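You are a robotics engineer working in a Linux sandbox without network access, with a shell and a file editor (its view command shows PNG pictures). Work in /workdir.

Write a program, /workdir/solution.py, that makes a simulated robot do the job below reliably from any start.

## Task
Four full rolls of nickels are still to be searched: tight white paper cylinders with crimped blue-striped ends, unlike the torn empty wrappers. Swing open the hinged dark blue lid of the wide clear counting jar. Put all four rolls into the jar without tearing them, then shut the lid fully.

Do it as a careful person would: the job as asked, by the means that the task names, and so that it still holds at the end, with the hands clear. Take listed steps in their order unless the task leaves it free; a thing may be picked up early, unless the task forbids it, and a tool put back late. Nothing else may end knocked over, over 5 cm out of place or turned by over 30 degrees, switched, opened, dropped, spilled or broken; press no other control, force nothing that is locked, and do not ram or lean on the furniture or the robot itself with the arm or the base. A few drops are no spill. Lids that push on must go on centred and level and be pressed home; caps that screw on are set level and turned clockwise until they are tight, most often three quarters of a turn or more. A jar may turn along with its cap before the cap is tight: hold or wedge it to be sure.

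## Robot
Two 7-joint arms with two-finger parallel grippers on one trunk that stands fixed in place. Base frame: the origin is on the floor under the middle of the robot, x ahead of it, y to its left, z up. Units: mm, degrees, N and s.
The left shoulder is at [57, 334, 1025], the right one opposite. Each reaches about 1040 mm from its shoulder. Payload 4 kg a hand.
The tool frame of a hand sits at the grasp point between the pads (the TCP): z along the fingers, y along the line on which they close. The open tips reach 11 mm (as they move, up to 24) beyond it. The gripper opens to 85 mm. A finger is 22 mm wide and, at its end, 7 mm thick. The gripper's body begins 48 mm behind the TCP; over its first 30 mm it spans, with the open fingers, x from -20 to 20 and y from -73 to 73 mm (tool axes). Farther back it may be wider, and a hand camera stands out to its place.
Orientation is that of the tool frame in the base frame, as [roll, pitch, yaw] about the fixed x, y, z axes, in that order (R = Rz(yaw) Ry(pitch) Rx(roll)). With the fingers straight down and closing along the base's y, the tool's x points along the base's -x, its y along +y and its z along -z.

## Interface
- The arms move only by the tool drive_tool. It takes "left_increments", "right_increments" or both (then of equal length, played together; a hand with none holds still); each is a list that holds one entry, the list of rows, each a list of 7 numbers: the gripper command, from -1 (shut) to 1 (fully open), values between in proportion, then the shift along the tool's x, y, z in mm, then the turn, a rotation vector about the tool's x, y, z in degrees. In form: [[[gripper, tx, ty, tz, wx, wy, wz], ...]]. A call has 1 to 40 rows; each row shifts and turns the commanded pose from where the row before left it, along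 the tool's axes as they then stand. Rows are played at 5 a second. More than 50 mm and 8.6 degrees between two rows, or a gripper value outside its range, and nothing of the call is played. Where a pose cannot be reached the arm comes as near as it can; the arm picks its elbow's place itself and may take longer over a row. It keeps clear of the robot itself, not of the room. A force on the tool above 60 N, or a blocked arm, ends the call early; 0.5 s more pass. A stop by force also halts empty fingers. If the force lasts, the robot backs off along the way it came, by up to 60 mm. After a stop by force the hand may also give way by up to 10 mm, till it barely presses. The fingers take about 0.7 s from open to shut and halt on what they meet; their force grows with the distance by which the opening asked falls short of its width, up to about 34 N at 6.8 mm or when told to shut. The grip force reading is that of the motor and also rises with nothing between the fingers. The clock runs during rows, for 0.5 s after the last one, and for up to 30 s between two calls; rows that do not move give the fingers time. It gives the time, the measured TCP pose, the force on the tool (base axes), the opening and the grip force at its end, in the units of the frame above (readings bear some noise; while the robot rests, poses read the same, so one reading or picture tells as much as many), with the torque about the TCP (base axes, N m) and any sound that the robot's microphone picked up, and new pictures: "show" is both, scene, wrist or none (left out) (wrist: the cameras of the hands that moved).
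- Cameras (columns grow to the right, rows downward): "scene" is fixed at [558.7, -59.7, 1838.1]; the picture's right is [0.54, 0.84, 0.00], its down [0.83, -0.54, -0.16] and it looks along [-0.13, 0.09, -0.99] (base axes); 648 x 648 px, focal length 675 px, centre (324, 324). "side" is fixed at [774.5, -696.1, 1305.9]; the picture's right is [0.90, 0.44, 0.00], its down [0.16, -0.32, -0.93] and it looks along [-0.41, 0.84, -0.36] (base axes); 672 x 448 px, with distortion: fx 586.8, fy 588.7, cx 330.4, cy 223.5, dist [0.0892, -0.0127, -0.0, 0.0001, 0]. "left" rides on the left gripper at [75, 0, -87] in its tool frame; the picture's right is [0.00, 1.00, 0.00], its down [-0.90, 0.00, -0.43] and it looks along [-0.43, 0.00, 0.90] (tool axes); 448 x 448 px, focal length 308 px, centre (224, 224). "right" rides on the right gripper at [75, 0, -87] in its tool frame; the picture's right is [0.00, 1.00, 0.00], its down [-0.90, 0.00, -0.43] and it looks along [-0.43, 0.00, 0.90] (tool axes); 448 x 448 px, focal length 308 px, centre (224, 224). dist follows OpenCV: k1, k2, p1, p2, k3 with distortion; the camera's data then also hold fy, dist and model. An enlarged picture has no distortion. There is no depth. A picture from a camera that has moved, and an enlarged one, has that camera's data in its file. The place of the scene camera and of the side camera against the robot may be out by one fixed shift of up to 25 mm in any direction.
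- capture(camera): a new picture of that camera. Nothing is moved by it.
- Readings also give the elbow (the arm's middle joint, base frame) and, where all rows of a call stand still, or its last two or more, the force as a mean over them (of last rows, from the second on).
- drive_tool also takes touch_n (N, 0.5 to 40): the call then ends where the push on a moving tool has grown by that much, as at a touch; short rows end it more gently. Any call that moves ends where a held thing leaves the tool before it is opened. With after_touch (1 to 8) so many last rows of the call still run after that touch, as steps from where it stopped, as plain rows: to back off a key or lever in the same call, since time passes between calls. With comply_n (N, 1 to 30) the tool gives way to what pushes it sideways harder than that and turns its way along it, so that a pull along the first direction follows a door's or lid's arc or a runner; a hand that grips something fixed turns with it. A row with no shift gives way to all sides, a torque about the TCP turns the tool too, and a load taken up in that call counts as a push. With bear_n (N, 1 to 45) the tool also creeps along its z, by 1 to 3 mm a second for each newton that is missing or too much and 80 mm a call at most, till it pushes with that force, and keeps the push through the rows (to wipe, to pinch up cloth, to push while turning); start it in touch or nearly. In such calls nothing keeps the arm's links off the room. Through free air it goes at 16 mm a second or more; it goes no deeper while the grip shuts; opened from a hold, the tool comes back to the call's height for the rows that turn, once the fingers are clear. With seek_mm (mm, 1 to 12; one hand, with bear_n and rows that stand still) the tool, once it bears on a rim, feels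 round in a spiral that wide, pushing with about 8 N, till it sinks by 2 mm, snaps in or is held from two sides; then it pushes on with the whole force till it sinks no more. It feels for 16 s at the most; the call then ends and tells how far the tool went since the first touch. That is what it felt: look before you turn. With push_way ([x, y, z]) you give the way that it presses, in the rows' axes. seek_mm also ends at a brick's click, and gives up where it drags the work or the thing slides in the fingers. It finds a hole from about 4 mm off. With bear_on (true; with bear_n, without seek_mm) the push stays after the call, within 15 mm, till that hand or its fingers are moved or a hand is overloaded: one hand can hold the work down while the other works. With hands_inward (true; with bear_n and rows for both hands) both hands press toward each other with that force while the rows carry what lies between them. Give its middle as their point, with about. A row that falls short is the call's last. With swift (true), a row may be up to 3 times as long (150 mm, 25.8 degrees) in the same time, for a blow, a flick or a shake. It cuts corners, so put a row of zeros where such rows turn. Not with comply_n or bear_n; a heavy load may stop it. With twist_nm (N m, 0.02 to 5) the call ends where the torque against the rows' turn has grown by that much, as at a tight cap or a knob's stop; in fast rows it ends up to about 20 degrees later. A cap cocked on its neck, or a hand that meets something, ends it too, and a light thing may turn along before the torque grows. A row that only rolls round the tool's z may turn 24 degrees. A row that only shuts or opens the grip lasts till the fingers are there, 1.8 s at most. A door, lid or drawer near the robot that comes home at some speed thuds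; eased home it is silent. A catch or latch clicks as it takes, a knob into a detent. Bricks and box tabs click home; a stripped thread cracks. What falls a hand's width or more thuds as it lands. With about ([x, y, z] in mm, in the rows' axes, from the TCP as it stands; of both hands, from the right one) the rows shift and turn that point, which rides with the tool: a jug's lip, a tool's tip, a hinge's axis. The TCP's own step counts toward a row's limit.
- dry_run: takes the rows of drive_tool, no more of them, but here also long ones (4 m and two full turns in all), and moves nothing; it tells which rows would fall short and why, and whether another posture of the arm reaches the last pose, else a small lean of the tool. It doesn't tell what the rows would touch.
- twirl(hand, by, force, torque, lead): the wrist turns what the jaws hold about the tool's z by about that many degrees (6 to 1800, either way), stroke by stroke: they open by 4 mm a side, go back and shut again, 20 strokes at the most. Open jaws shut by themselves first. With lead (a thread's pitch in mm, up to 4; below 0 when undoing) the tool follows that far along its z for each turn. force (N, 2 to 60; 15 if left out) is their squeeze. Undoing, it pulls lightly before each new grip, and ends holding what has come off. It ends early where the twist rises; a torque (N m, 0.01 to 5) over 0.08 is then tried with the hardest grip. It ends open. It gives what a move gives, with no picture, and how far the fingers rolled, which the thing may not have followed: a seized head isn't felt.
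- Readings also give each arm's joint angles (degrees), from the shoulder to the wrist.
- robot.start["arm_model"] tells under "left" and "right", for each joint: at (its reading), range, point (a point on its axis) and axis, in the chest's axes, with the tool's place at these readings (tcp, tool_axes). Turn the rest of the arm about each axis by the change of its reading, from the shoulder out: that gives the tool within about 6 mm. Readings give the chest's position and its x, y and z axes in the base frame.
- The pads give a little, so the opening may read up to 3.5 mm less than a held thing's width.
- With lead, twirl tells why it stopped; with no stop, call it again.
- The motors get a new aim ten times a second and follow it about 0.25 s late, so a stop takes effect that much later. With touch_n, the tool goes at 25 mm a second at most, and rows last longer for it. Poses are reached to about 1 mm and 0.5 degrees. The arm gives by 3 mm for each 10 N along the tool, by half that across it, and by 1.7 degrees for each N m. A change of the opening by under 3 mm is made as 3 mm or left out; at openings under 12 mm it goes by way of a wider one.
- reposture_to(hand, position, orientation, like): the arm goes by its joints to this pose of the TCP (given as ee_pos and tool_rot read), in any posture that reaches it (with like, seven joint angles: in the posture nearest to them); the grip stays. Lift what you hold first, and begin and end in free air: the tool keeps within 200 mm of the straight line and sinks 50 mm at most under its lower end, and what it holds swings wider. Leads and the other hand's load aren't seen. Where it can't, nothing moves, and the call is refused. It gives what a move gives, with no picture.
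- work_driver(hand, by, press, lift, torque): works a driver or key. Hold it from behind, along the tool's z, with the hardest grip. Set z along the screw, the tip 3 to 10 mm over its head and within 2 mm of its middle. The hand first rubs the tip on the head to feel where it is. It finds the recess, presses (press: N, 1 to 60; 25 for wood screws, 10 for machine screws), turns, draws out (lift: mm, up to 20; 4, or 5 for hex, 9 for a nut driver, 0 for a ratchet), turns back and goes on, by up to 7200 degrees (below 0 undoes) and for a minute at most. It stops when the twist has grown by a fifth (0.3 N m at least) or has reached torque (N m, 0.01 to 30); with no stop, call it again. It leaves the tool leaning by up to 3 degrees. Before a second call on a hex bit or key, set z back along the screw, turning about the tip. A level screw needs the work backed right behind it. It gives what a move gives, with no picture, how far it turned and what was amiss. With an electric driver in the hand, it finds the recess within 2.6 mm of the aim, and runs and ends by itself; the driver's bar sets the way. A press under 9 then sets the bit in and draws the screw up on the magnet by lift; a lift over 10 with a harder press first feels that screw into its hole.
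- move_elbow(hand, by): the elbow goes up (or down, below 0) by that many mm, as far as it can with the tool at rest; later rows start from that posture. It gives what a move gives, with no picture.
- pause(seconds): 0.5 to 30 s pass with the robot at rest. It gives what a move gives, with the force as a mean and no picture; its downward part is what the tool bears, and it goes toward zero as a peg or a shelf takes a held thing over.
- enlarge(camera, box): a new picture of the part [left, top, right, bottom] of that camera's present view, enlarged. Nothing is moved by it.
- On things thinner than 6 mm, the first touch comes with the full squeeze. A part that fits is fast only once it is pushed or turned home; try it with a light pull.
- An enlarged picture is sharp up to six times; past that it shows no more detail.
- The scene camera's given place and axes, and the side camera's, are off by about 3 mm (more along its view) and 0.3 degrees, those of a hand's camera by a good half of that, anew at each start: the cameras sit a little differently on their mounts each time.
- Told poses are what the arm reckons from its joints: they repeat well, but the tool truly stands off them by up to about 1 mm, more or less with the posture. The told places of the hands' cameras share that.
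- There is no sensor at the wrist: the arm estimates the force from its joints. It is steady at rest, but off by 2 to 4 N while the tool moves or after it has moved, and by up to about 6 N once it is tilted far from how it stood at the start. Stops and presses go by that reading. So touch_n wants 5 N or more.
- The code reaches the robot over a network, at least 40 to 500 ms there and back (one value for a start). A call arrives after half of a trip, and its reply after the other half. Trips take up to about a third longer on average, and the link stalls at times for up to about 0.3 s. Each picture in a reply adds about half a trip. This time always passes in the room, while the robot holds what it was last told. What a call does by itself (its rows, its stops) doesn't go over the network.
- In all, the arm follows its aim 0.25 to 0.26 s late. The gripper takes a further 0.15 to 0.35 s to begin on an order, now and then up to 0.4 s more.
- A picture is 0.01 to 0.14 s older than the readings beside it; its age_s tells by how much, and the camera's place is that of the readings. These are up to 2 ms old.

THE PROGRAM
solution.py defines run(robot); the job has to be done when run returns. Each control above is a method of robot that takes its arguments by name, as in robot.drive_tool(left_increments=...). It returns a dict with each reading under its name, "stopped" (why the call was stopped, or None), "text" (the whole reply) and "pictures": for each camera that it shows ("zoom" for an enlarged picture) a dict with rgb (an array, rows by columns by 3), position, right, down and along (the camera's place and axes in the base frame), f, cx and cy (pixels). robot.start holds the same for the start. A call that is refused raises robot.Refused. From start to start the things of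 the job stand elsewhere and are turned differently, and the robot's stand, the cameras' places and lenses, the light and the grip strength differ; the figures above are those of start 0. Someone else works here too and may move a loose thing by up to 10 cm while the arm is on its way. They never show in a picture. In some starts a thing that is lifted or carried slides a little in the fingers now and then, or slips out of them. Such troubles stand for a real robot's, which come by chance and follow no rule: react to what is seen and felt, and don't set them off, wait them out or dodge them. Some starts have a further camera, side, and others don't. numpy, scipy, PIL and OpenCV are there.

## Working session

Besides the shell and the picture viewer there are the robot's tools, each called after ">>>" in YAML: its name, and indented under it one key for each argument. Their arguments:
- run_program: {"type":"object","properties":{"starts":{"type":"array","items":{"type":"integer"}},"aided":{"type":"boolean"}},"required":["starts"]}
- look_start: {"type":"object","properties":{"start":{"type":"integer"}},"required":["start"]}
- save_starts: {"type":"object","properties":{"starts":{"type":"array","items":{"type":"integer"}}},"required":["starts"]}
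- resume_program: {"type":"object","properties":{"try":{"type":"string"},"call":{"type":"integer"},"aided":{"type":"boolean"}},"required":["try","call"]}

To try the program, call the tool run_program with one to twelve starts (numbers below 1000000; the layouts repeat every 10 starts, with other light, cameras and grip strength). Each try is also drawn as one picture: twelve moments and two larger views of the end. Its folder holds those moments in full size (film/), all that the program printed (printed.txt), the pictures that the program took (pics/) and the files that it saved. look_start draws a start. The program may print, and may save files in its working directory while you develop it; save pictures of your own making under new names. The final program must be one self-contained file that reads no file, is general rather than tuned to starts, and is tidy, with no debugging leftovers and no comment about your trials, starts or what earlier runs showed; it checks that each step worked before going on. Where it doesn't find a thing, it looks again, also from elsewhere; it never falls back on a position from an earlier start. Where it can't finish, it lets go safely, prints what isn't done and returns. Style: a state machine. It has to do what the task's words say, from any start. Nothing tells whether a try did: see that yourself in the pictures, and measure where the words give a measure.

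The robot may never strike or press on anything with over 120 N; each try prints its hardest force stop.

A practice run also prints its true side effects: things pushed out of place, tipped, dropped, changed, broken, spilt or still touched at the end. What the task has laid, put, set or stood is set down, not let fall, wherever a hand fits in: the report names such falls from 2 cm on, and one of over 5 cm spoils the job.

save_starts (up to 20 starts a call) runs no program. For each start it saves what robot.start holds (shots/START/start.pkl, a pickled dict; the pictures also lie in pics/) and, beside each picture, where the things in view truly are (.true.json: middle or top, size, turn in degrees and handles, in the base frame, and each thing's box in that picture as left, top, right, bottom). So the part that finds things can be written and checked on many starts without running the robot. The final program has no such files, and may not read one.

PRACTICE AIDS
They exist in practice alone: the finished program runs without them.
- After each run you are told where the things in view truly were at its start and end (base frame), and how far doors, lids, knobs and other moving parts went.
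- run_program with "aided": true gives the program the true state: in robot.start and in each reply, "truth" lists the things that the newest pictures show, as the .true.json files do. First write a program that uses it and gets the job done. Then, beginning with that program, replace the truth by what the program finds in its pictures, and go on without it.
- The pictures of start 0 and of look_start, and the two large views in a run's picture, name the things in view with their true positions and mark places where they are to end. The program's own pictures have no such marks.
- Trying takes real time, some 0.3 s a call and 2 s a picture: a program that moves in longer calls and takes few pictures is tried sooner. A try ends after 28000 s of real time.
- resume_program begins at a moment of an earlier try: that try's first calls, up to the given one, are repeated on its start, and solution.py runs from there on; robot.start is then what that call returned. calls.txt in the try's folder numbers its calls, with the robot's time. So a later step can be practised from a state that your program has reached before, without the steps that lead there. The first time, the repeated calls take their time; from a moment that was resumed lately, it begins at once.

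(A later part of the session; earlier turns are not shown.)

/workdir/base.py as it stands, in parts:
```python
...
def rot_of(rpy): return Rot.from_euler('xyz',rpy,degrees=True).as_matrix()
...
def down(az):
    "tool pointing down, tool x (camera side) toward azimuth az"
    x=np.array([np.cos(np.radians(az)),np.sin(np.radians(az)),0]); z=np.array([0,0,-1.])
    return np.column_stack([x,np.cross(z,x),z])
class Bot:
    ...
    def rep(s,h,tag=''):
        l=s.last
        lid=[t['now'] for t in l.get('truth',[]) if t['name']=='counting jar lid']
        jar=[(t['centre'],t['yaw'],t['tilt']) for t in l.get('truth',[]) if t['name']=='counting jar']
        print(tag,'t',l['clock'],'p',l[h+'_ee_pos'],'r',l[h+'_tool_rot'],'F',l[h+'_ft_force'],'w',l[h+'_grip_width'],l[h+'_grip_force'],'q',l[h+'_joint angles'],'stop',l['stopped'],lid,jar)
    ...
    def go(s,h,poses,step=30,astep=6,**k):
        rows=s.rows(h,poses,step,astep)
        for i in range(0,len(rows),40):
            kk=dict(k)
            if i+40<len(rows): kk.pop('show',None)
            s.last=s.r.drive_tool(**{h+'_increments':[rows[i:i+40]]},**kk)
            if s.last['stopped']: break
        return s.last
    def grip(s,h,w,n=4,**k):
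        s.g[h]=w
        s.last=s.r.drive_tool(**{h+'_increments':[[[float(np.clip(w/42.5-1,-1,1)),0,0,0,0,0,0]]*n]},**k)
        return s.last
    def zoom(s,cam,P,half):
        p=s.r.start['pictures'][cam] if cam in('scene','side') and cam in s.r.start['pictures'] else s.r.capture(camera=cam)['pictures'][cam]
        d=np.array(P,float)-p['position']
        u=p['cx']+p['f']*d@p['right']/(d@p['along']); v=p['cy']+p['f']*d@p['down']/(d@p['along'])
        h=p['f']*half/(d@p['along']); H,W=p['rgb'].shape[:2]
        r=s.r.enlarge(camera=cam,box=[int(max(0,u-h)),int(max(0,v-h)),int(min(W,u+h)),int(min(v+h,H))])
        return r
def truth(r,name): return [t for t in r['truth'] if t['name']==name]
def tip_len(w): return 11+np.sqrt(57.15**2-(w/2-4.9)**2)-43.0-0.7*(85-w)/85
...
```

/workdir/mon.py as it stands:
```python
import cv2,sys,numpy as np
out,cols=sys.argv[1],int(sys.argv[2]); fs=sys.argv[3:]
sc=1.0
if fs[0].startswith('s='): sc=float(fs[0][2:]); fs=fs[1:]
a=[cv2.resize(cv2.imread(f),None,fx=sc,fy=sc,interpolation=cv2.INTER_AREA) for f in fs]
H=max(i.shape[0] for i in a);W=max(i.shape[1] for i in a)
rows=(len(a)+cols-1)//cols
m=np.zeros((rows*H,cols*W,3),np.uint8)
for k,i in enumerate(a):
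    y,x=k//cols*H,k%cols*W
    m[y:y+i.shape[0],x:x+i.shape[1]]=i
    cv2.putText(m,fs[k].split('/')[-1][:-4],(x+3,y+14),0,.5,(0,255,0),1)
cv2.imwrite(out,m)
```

```bash
cd /workdir; cut -c1-420 runs/008_start0/printed.txt; python3 mon.py v/z.png 3 runs/008_start0/pics/*zoom.png $(ls runs/008_start0/pics/*_right.png | tail -n +2 | sed -n '1,2p;$p') $(ls runs/008_start0/pics/*_right.png | tail -3|head -2)
```

```text
 t 31.9 p [581.6, 80.0, 921.2] r [-179.9, 0.0, 176.2] F [-1.9, -0.9, 1.0] w 45.6 0.0 q [31.8, 58.1, -22.3, 37.9, 18.9, 86.3, 130.9] stop None [110.0] [([453.0, -128.0, 825.0], -94.0, 0)]
 t 33.8 p [579.5, 79.6, 848.8] r [-180.0, 0.0, 176.1] F [-2.3, 0.0, 2.4] w 45.6 0.0 q [30.8, 60.5, -22.0, 46.6, 19.7, 75.6, 128.9] stop None [110.0] [([453.0, -128.0, 825.0], -94.0, 0)]
 t 36.2 p [579.4, 79.7, 849.0] r [-179.9, 0.0, 176.1] F [-2.1, 0.0, 2.1] w 22.8 19.4 q [30.8, 60.5, -22.0, 46.6, 19.7, 75.7, 128.9] stop None [110.0] [([453.0, -128.0, 825.0], -94.0, 0)]
 t 38.1 p [579.8, 79.8, 869.3] r [-180.0, 0.0, 176.1] F [-1.3, 0.1, -2.2] w 22.8 19.6 q [31.0, 59.6, -22.2, 44.7, 19.4, 78.4, 129.3] stop None [110.0] [([453.0, -128.0, 825.0], -94.0, 0)]
[([710.0, 81.0, 774.0], 90), ([715.0, 191.0, 774.0], 90), ([580.0, 80.0, 820.0], 0), ([580.0, 200.0, 800.0], 0)]
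 t 43.0 p [451.2, -128.0, 998.4] r [179.8, 0.2, 175.6] F [-0.3, -0.5, -1.6] w 22.8 18.9 q [9.0, 22.4, -25.9, 90.0, 10.2, 69.6, 138.9] stop None [110.0] [([453.0, -128.0, 825.0], -94.0, 0)]
[([710.0, 81.0, 774.0], 90), ([715.0, 191.0, 774.0], 90), ([452.0, -128.0, 949.0], 1), ([580.0, 200.0, 800.0], 0)]
30 t 48.5 p [453.0, -127.8, 879.5] r [179.9, 0.2, 176.1] F [-1.4, -0.7, -0.2] w 22.8 19.1 q [10.8, 31.2, -23.8, 101.3, 15.7, 50.6, 134.6] stop None [110.0] [([453.0, -128.0, 825.0], -94.0, 0)]
[([710.0, 81.0, 774.0], 90), ([715.0, 191.0, 774.0], 90), ([454.0, -128.0, 830.0], 0), ([580.0, 200.0, 800.0], 0)]
20 t 49.6 p [453.2, -127.7, 869.0] r [-179.7, -0.1, 176.1] F [-1.4, 0.0, -0.1] w 22.8 18.9 q [11.4, 32.4, -23.4, 101.5, 16.4, 49.8, 133.9] stop None [110.0] [([453.0, -128.0, 825.0], -94.0, 0)]
[([710.0, 81.0, 774.0], 90), ([715.0, 191.0, 774.0], 90), ([453.0, -128.0, 820.0], 0), ([580.0, 200.0, 800.0], 0)]
15 t 50.6 p [452.7, -128.0, 864.9] r [180.0, 0.1, 176.1] F [-1.0, -0.4, -0.8] w 22.8 18.7 q [11.2, 32.5, -23.3, 102.2, 16.6, 48.5, 133.8] stop None [110.0] [([453.0, -128.0, 825.0], -94.0, 0)]
[([710.0, 81.0, 774.0], 90), ([715.0, 191.0, 774.0], 90), ([453.0, -128.0, 815.0], 0), ([580.0, 200.0, 800.0], 0)]
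12 t 51.5 p [453.5, -128.3, 861.7] r [180.0, 0.0, 176.0] F [-1.7, -0.8, 0.2] w 22.8 19.1 q [11.9, 32.7, -22.1, 102.3, 15.9, 48.0, 134.5] stop None [110.0] [([453.0, -128.0, 825.0], -94.0, 0)]
[([710.0, 81.0, 774.0], 90), ([715.0, 191.0, 774.0], 90), ([454.0, -128.0, 812.0], 0), ([580.0, 200.0, 800.0], 0)]
9 t 52.4 p [452.2, -128.3, 858.8] r [179.9, 0.1, 176.1] F [-0.8, -0.2, 0.3] w 22.8 19.3 q [12.0, 32.8, -22.0, 102.8, 16.1, 47.3, 134.3] stop None [110.0] [([453.0, -128.0, 825.0], -94.0, 0)]
[([710.0, 81.0, 774.0], 90), ([715.0, 191.0, 774.0], 90), ([453.0, -128.0, 809.0], 0), ([580.0, 200.0, 800.0], 0)]
6 t 53.3 p [454.0, -128.3, 855.7] r [179.7, -0.3, 175.6] F [-1.1, 0.2, -0.2] w 22.8 19.2 q [11.6, 33.4, -22.1, 102.4, 15.8, 47.3, 134.4] stop None [110.0] [([453.0, -128.0, 825.0], -94.0, 0)]
[([710.0, 81.0, 774.0], 90), ([715.0, 191.0, 774.0], 90), ([454.0, -128.0, 806.0], 1), ([580.0, 200.0, 800.0], 0)]
3 t 54.2 p [452.7, -127.3, 853.1] r [-179.7, 0.0, 176.1] F [-0.5, -0.4, 0.8] w 22.8 19.0 q [12.6, 33.6, -21.7, 102.7, 16.6, 47.0, 133.7] stop None [110.0] [([453.0, -127.0, 825.0], -95.0, 0)]
[([710.0, 81.0, 774.0], 90), ([715.0, 191.0, 774.0], 90), ([453.0, -127.0, 804.0], 0), ([580.0, 200.0, 800.0], 0)]
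0 t 55.4 p [452.5, -127.5, 853.2] r [-179.6, -0.2, 176.1] F [-0.5, -0.3, -1.0] w 22.8 18.5 q [12.5, 33.7, -21.8, 102.6, 16.6, 47.3, 133.7] stop stopped in row 1 (right hand): the force on the tool changed by as much as was asked; the commanded pose now lies on the row's line, as far along as the tool got [110.0] [([453.0, -127.0, 825.0], -95.0, 0)]
[([710.0, 81.0, 774.0], 90), ([715.0, 191.0, 774.0], 90), ([453.0, -128.0, 804.0], 1), ([580.0, 200.0, 800.0], 0)]
clock: 55.4
left_ee_pos: [350.3, 420.4, 1149.9]
left_tool_rot: [179.9, -0.1, 179.9]
left_ft_force: [0.7, 0.8, 1.3]
left_moment: [-0.12, -0.01, -0.07]
left_grip_width: 85.2
left_grip_force: 0.1
left_joint angles: [-81.7, 33.3, -112.0, 87.4, 31.7, 104.2, 154.6]
left_elbow: [79.0, 556.0, 1379.8]
right_ee_pos: [452.5, -127.5, 853.2]
right_tool_rot: [-179.6, -0.2, 176.1]
right_ft_force: [-0.5, -0.3, -1.0]
right_moment: [0.04, -0.08, 0.03]
right_grip_width: 22.8
right_grip_force: 18.5
right_joint angles: [12.5, 33.7, -21.8, 102.6, 16.6, 47.3, 133.7]
right_elbow: [287.1, -285.0, 1376.0]
right joints allow a turn about the tool's z of: [360.0, -80.0]
chest position: [0.0, 0.0, 1024.9]
chest axes: [[1.0, 0.0, 0.0], [0.0, 1.0, 0.0], [0.0, 0.0, 1.0]]
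stopped in row 1 (right hand): the force on the tool changed by as much as was asked; the commanded pose now lies on the row's line, as far along as the tool got
 t 62.5 p [452.8, -127.4, 853.2] r [-179.7, -0.1, 176.1] F [-0.8, -0.6, 1.4] w 23.1 0.1 q [12.5, 33.7, -21.8, 102.6, 16.6, 47.2, 133.7] stop None [110.0] [([453.0, -127.0, 825.0], -95.0, 0)]
[([710.0, 81.0, 774.0], 90), ([715.0, 191.0, 774.0], 90), ([453.0, -127.0, 804.0], 0), ([580.0, 200.0, 800.0], 0)]

right_elbow: [286.9, -285.9, 1376.1]
right joints allow a turn about the tool's z of: [360.0, -80.0]
chest position: [0.0, 0.0, 1024.9]
chest axes: [[1.0, 0.0, 0.0], [0.0, 1.0, 0.0], [0.0, 0.0, 1.0]]
 t 65.7 p [452.5, -128.5, 997.9] r [179.8, 0.1, 176.1] F [-1.4, 0.0, -3.9] w 25.7 0.0 q [8.3, 22.8, -26.7, 89.8, 10.6, 69.8, 139.2] stop None [110.0] [([452.0, -128.0, 968.0], -95.0, 0)]
[([710.0, 81.0, 774.0], 90), ([715.0, 191.0, 774.0], 90), ([452.0, -129.0, 947.0], 0), ([580.0, 200.0, 800.0], 0)]
```

View /workdir/v/z.png

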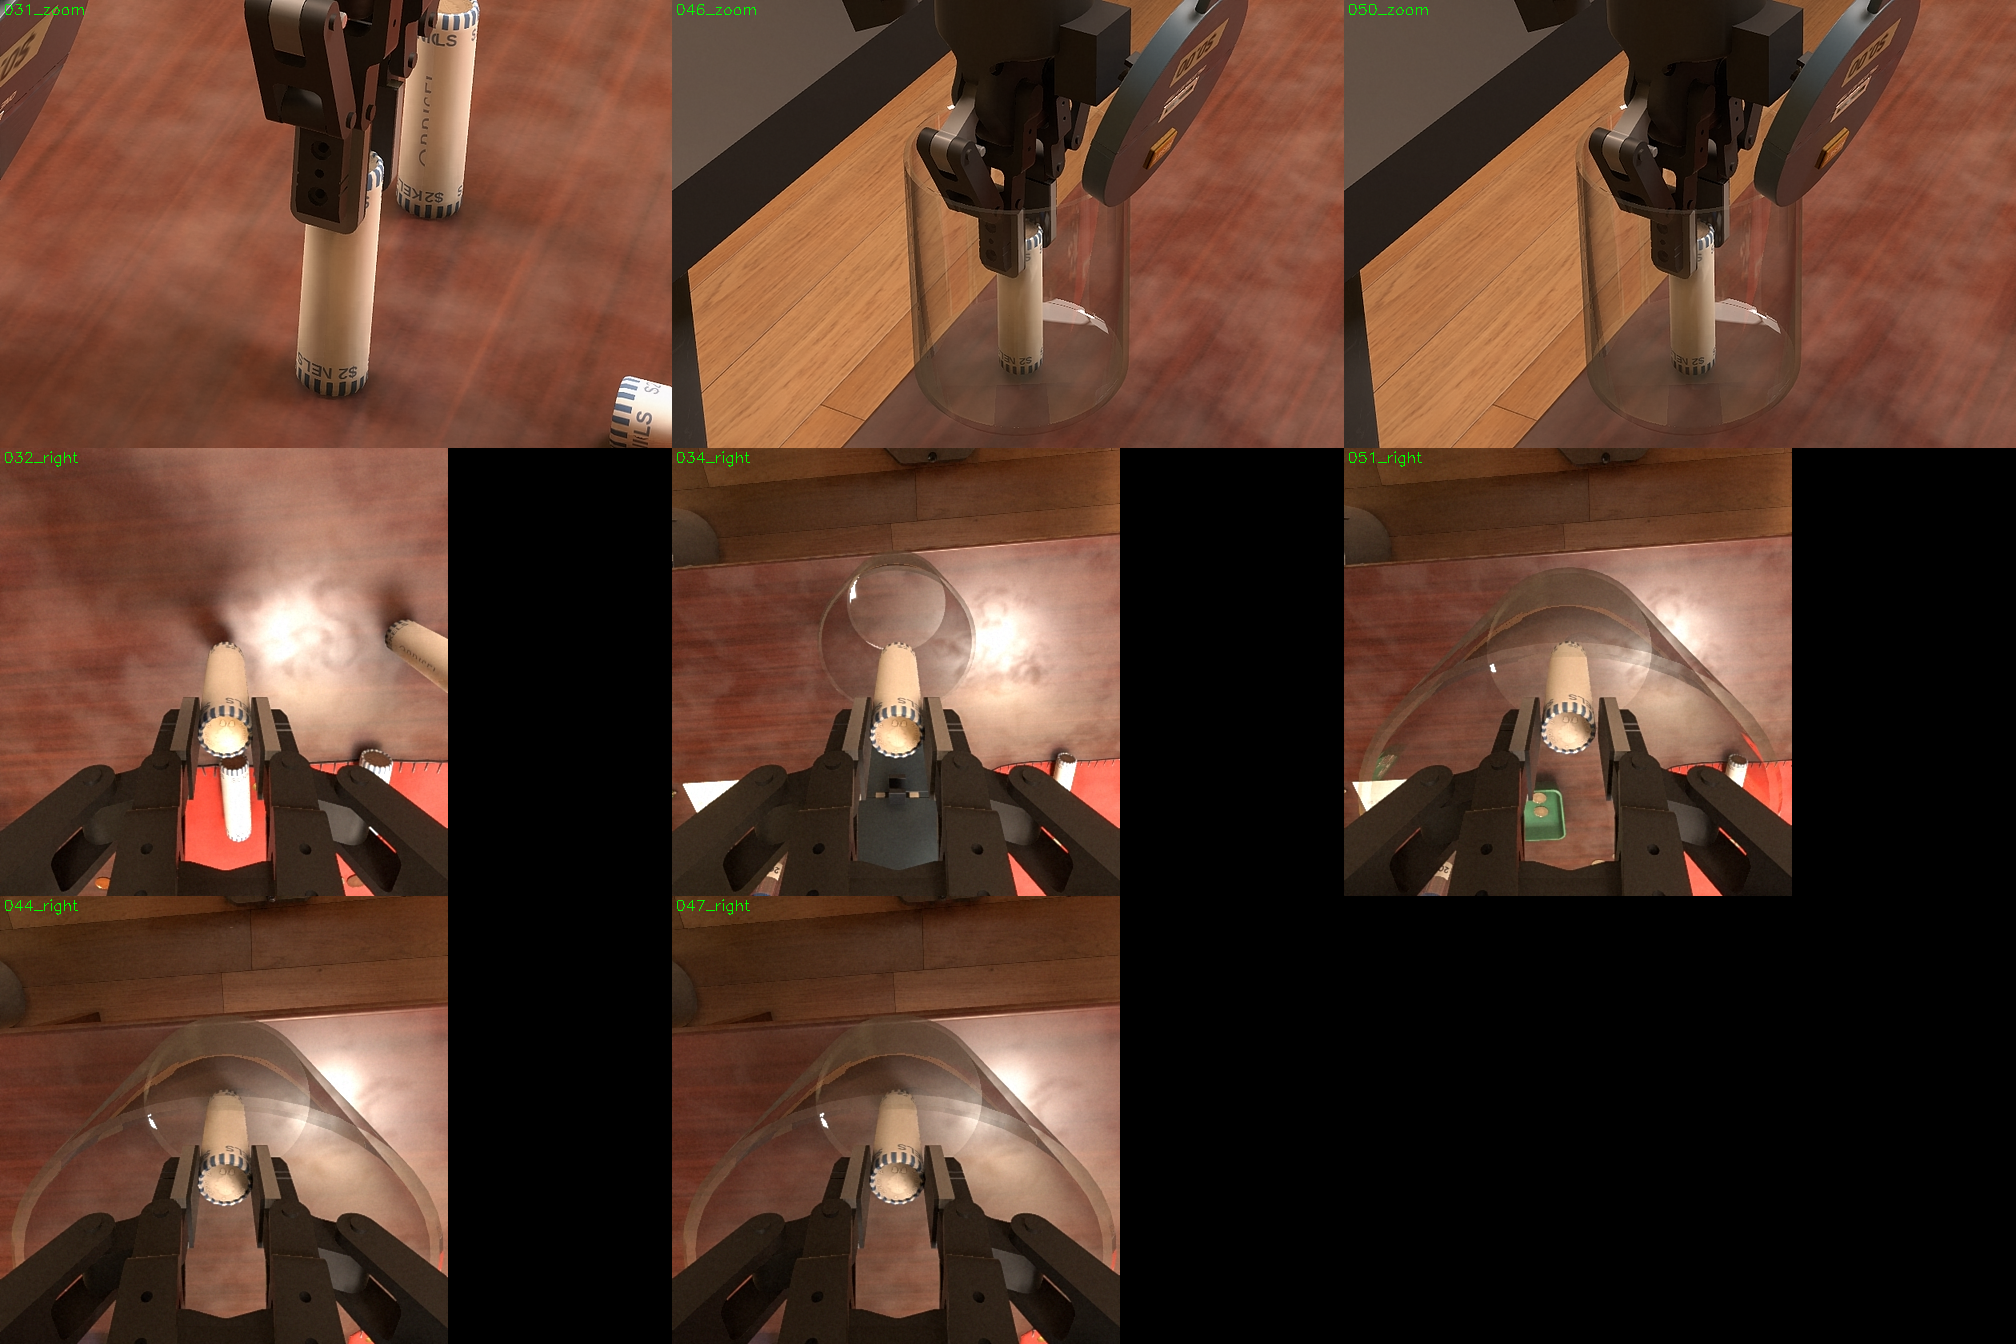

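```bash
cd /workdir; cat > e5.py <<'E'
def rolls(b): return [(t['centre'],t['tilt']) for t in truth(b.last,'nickel roll')]
def run(robot):
    b=Bot(robot)
    h='right'
    b.g['left']=85
    b.go('left',[((350,420,1150),down(180))])
    b.g[h]=23
    b.go(h,[((540,-200,1080),down(60)),((540,-330,1050),down(30))]); b.rep(h)
    b.zoom('side',(540,-330,1130),150)
    b.g[h]=45
    J=np.array([453,-128.])
    R=down(176)
    b.go(h,[((540,-200,1080),down(100))])
    for P,g,off,D in (((580,80),12,(-22,0),41),((580,200),22,(10,20),40)):
        if P[1]>100:
            b.go('right',[((380,-400,1100),R)]); h='left'
        b.g[h]=45
        b.go(h,[((P[0]-20,P[1]-40,1040),R),((*P,920),R)]); b.rep(h)
        z=839.3-g+tip_len(23)
        b.go(h,[((*P,z),R)],step=12); 
        b.grip(h,19,n=6); b.rep(h)
        T=J+off
        b.go(h,[((*P,z+20),R),((P[0]-30,P[1]-30,z+150),R),((440,-20,z+150),R),((*T,z+150),R)],step=20); b.rep(h)
        b.go(h,[((*T,890-D+tip_len(23)),R)],step=10,show='wrist'); b.rep(h); print(rolls(b))
        b.grip(h,28,n=6,show='wrist'); b.rep(h); print(rolls(b)); print(b.last['text'][-40:])
        b.zoom('side',(*J,860),110)
        b.go(h,[((*T,z+150),R)],step=15,show='wrist'); b.rep(h); print(rolls(b))
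E
cat base.py e5.py > solution.py
```

```text
(no output)
```

>>> resume_program:
  try: "006_start0"
  call: 19
  aided: true

```text
start 0: the program ran to its end; ended at 82 s after 24 calls; force stops 0; side effects: none; picture: runs/009_start0/film.png
truly, at the start (base frame, mm): counting jar lid middle [447.0, -128.0, 897.0], turned to -0.0 degrees (shut 0.0, open 110.0); nickel roll middle [710.0, 81.0, 774.0], turned -90.0 degrees; counting jar middle [448.0, -128.0, 825.0], turned -95.0 degrees; nickel roll middle [715.0, 191.0, 774.0], turned -90.0 degrees; nickel roll middle [580.0, 80.0, 800.0], turned -90.0 degrees; nickel roll middle [580.0, 200.0, 800.0], turned -90.0 degrees; crimped wrapper end middle [580.0, 200.0, 833.0], turned -90.0 degrees; jar reset button middle [478.0, -131.0, 904.0], slid to -0.0 (shut 0.0, open 2.0); crimped wrapper end middle [580.0, 80.0, 833.0], turned -90.0 degrees; crimped wrapper end middle [682.0, 191.0, 774.0], turned -90.0 degrees
truly, at the end (base frame, mm): counting jar lid middle [536.0, -132.0, 947.0], turned to 110.0 degrees (shut 0.0, open 110.0); nickel roll middle [710.0, 81.0, 774.0], turned -90.0 degrees; counting jar middle [454.0, -127.0, 825.0], turned -93.0 degrees; nickel roll middle [715.0, 191.0, 774.0], turned -90.0 degrees; nickel roll middle [432.0, -127.0, 804.0], turned -95.0 degrees; nickel roll middle [463.0, -109.0, 804.0], turned -97.0 degrees; left coin feeler middle [535.0, -120.0, 946.0], slid to -0.0 (shut 0.0, open 5.0); jar reset button middle [532.0, -131.0, 915.0], slid to -0.0 (shut 0.0, open 2.0); crimped wrapper end middle [463.0, -109.0, 837.0], turned -97.0 degrees; crimped wrapper end middle [432.0, -127.0, 837.0], turned -95.0 degrees; crimped wrapper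 end middle [677.0, 81.0, 774.0], turned -90.0 degrees; nickel middle [730.0, -190.0, 765.0], turned -90.0 degrees; nickel middle [730.0, -217.0, 765.0], turned -40.0 degrees; nickel middle [730.0, -244.0, 765.0], turned 10.0 degrees; coin tray middle [745.0, -220.0, 773.0], turned -90.0 degrees; nickel middle [758.0, -190.0, 765.0], turned 60.0 degrees
truly, parts that move: counting jar lid turns from 0 (shut) to 110 (open) degrees: -0 at the start, -0 to 110 on the way, 110 at the end; jar reset button slides from 0 (shut) to 2 (open) mm: -0 at the start, -0 to -0 on the way, -0 at the end; right coin feeler slides from 0 (shut) to 5 (open) mm: -0 at the start, -0 to -0 on the way, -0 at the end; left coin feeler slides from 0 (shut) to 5 (open) mm: -0 at the start, -0 to -0 on the way, -0 at the end
, 825.0], -94.0, 0)]
 t 50.9 p [431.2, -127.8, 872.9] r [-180.0, -0.3, 176.2] F [-1.3, -0.1, -0.4] w 22.8 19.3 q [11.9, 30.0, -23.5, 104.9, 15.2, 48.5, 133.4] stop None [110.0] [([453.0, -128.0, 825.0], -94.0, 0)]
[([710.0, 81.0, 774.0], 90), ([715.0, 191.0, 774.0], 90), ([432.0, -128.0, 820.0], 0), ([580.0, 200.0, 800.0], 0)]
 t 53.4 p [431.2, -127.8, 873.3] r [-180.0, -0.3, 176.2] F [-1.3, 0.0, 1.4] w 28.4 0.0 q [11.8, 30.0, -23.5, 104.9, 15.2, 48.5, 133.4] stop None [110.0] [([453.0, -128.0, 825.0], -94.0, 0)]
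[([710.0, 81.0, 774.0], 90), ([715.0, 191.0, 774.0], 90), ([432.0, -128.0, 804.0], 0), ([580.0, 200.0, 800.0], 0)]
 0.0], [0.0, 1.0, 0.0], [0.0, 0.0, 1.0]]
 t 56.4 p [430.8, -128.1, 1002.7] r [179.8, -0.1, 176.1] F [-0.9, 0.7, -0.9] w 28.4 0.0 q [9.7, 20.0, -25.6, 92.6, 8.9, 69.5, 139.1] stop None [110.0] [([453.0, -128.0, 825.0], -94.0, 0)]
[([710.0, 81.0, 774.0], 90), ([715.0, 191.0, 774.0], 90), ([432.0, -128.0, 804.0], 0), ([580.0, 200.0, 800.0], 0)]
 t 64.2 p [580.7, 199.9, 919.8] r [179.9, 0.1, 176.4] F [-0.1, 1.6, 2.3] w 45.2 0.0 q [-17.0, 54.2, -68.0, 76.9, 49.8, 80.5, 134.4] stop None [110.0] [([453.0, -128.0, 825.0], -94.0, 0)]
 t 68.7 p [579.9, 200.2, 841.7] r [179.8, 0.1, 175.9] F [-1.0, -1.4, 3.1] w 23.1 19.3 q [-16.9, 59.8, -64.7, 82.7, 55.3, 72.4, 130.7] stop None [110.0] [([453.0, -128.0, 825.0], -94.0, 0)]
 t 74.3 p [461.5, -105.9, 993.3] r [-179.7, -0.1, 175.9] F [-0.4, -0.1, -1.7] w 23.1 20.0 q [25.5, 53.3, -62.4, 53.6, 45.2, 92.9, 113.0] stop None [110.0] [([453.0, -128.0, 825.0], -94.0, 0)]
 t 77.4 p [463.4, -108.4, 874.9] r [-179.7, 0.0, 175.9] F [-1.8, 0.7, 2.0] w 23.1 20.0 q [23.2, 60.1, -59.8, 65.6, 49.6, 78.8, 107.6] stop None [110.0] [([453.0, -128.0, 825.0], -94.0, 0)]
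[([710.0, 81.0, 774.0], 90), ([715.0, 191.0, 774.0], 90), ([432.0, -128.0, 804.0], 0), ([463.0, -109.0, 833.0], 0)]
 t 79.5 p [463.2, -108.9, 874.7] r [180.0, 0.1, 175.9] F [-1.4, 0.8, 3.2] w 28.1 0.0 q [23.5, 60.1, -59.6, 65.4, 49.7, 79.0, 107.5] stop None [110.0] [([454.0, -127.0, 825.0], -93.0, 0)]
[([710.0, 81.0, 774.0], 90), ([715.0, 191.0, 774.0], 90), ([432.0, -127.0, 804.0], 0), ([463.0, -109.0, 804.0], 0)]
 0.0], [0.0, 1.0, 0.0], [0.0, 0.0, 1.0]]
 t 82.2 p [463.5, -107.8, 991.8] r [-179.9, 0.1, 175.9] F [-0.4, -1.1, 0.9] w 28.1 0.0 q [26.0, 53.7, -62.2, 52.9, 45.6, 93.2, 113.1] stop None [110.0] [([454.0, -127.0, 825.0], -93.0, 0)]
[([710.0, 81.0, 774.0], 90), ([715.0, 191.0, 774.0], 90), ([432.0, -127.0, 804.0], 0), ([463.0, -109.0, 804.0], 0)]
```

```bash
cd /workdir; D=runs/009_start0; python3 mon.py v/z.png 3 $D/pics/*zoom.png $(ls $D/pics/*_right.png | tail -1) $(ls $D/pics/*_left.png | tail -2); head -3 $D/printed.txt
```

```text
 t 30.8 p [540.9, -330.7, 1050.5] r [179.7, 0.0, 30.1] F [-1.1, -1.1, 1.0] w 23.6 0.0 q [4.8, 23.7, 7.8, 75.6, -2.9, 80.7, 32.9] stop None [110.0] [([453.0, -128.0, 825.0], -94.0, 0)]
 t 38.5 p [581.1, 81.0, 920.0] r [179.9, -0.2, 175.7] F [-1.7, 0.2, 1.4] w 45.6 0.0 q [32.0, 58.0, -21.4, 38.1, 17.9, 86.0, 130.7] stop None [110.0] [([453.0, -128.0, 825.0], -94.0, 0)]
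 t 42.8 p [579.7, 79.7, 852.2] r [179.8, -0.1, 176.2] F [-1.3, -0.3, 1.0] w 22.8 19.1 q [31.0, 60.2, -21.3, 46.3, 18.7, 75.9, 129.6] stop None [110.0] [([453.0, -128.0, 825.0], -94.0, 0)]
```

View /workdir/v/z.png

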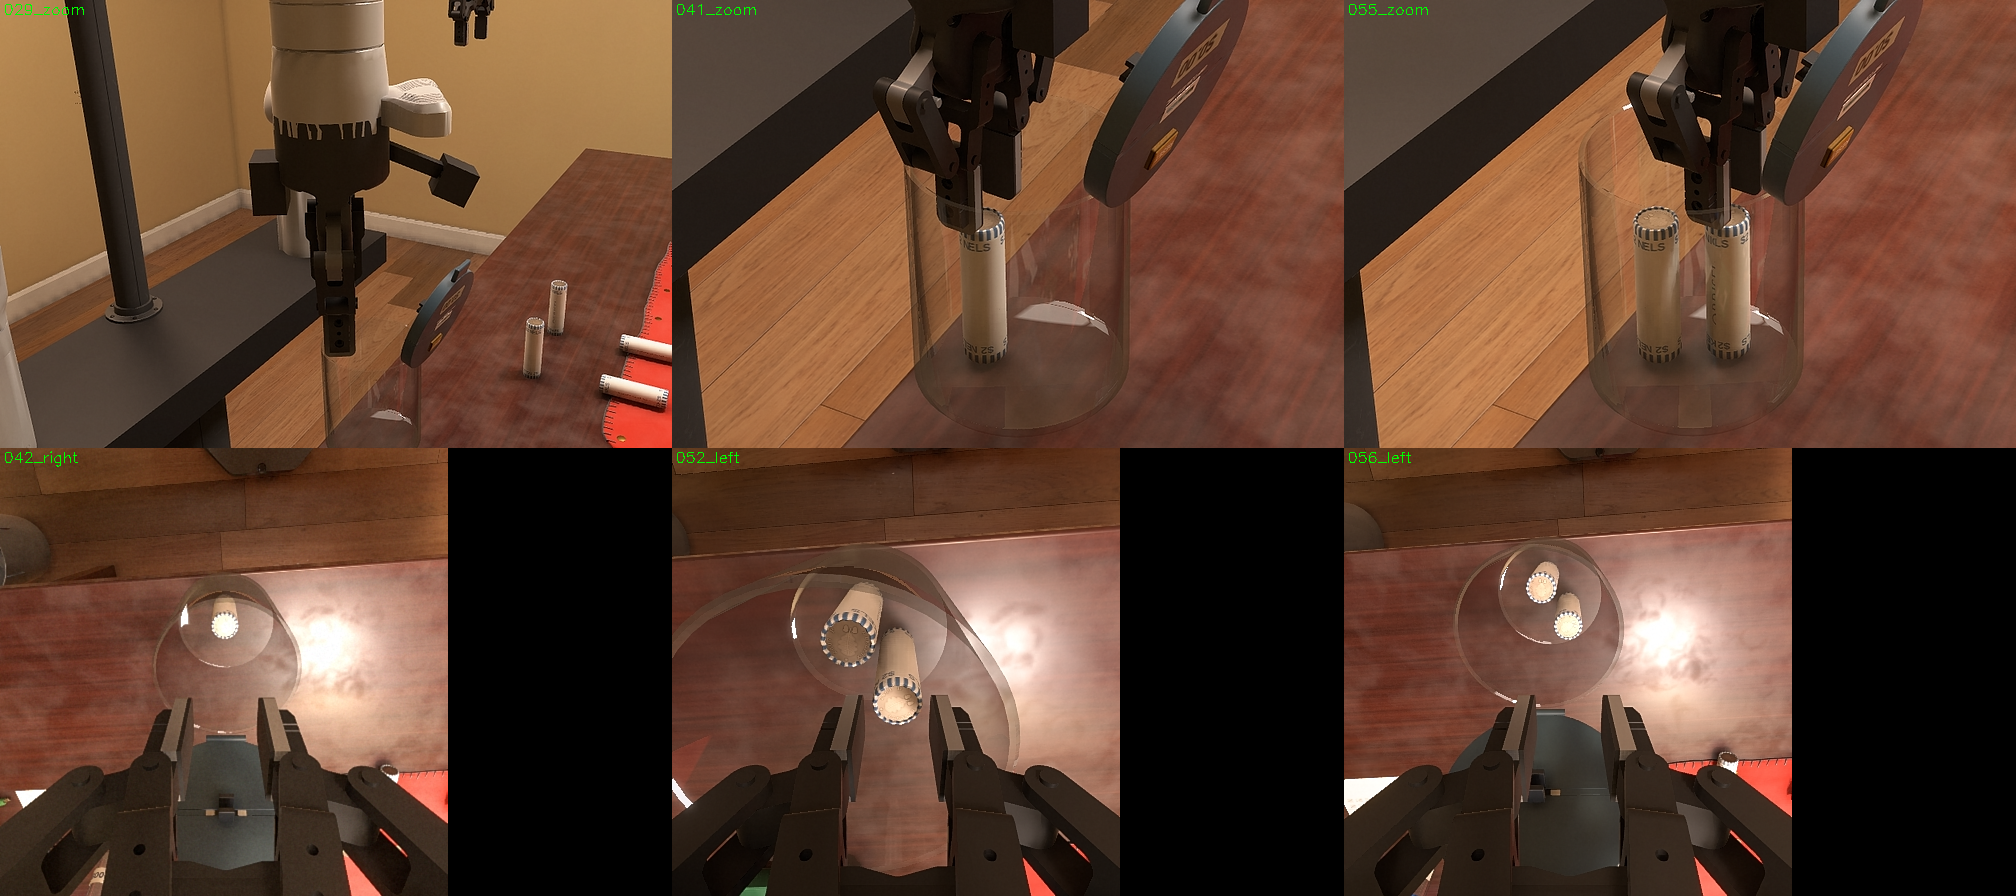

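```bash
cd /workdir; cat > rect3.py <<'E'
import cv2,json,numpy as np,glob
from base import *
def rect(png,p0,R,s=3):
    im=cv2.imread(png); p=json.load(open(png[:-4]+'.json'))
    y=(np.arange(240*s)+.5)/s-120; z=(np.arange(300*s)+.5)/s-250
    A,B=np.meshgrid(y,z)
    P=p0+A[...,None]*R[:,0]+B[...,None]*R[:,2]-np.array(p['position'])
    d=P@p['along']
    o=cv2.remap(im,(p['cx']+p['f']*(P@p['right'])/d-.5).astype('f'),(p['cy']+p['f']*(P@p['down'])/d-.5).astype('f'),cv2.INTER_LINEAR)
    o=np.clip(o*1.6,0,255).astype('uint8')
    for k in range(-250,121,10):
        cv2.line(o,((k+120)*s,0),((k+120)*s,9999),(0,255,0) if k%50==0 else (0,120,0),1)
        cv2.line(o,(0,(k+250)*s),(9999,(k+250)*s),(0,255,0) if k%50==0 else (0,120,0),1)
    return o
R=rot_of([179.7,0,30.1]);p0=np.array([540.9,-330.7,1050.5])
cv2.imwrite('v/z.png',rect(sorted(glob.glob('runs/009_start0/pics/*zoom.png'))[0],p0,R))
E
python3 rect3.py
```

```text
(no output)
```

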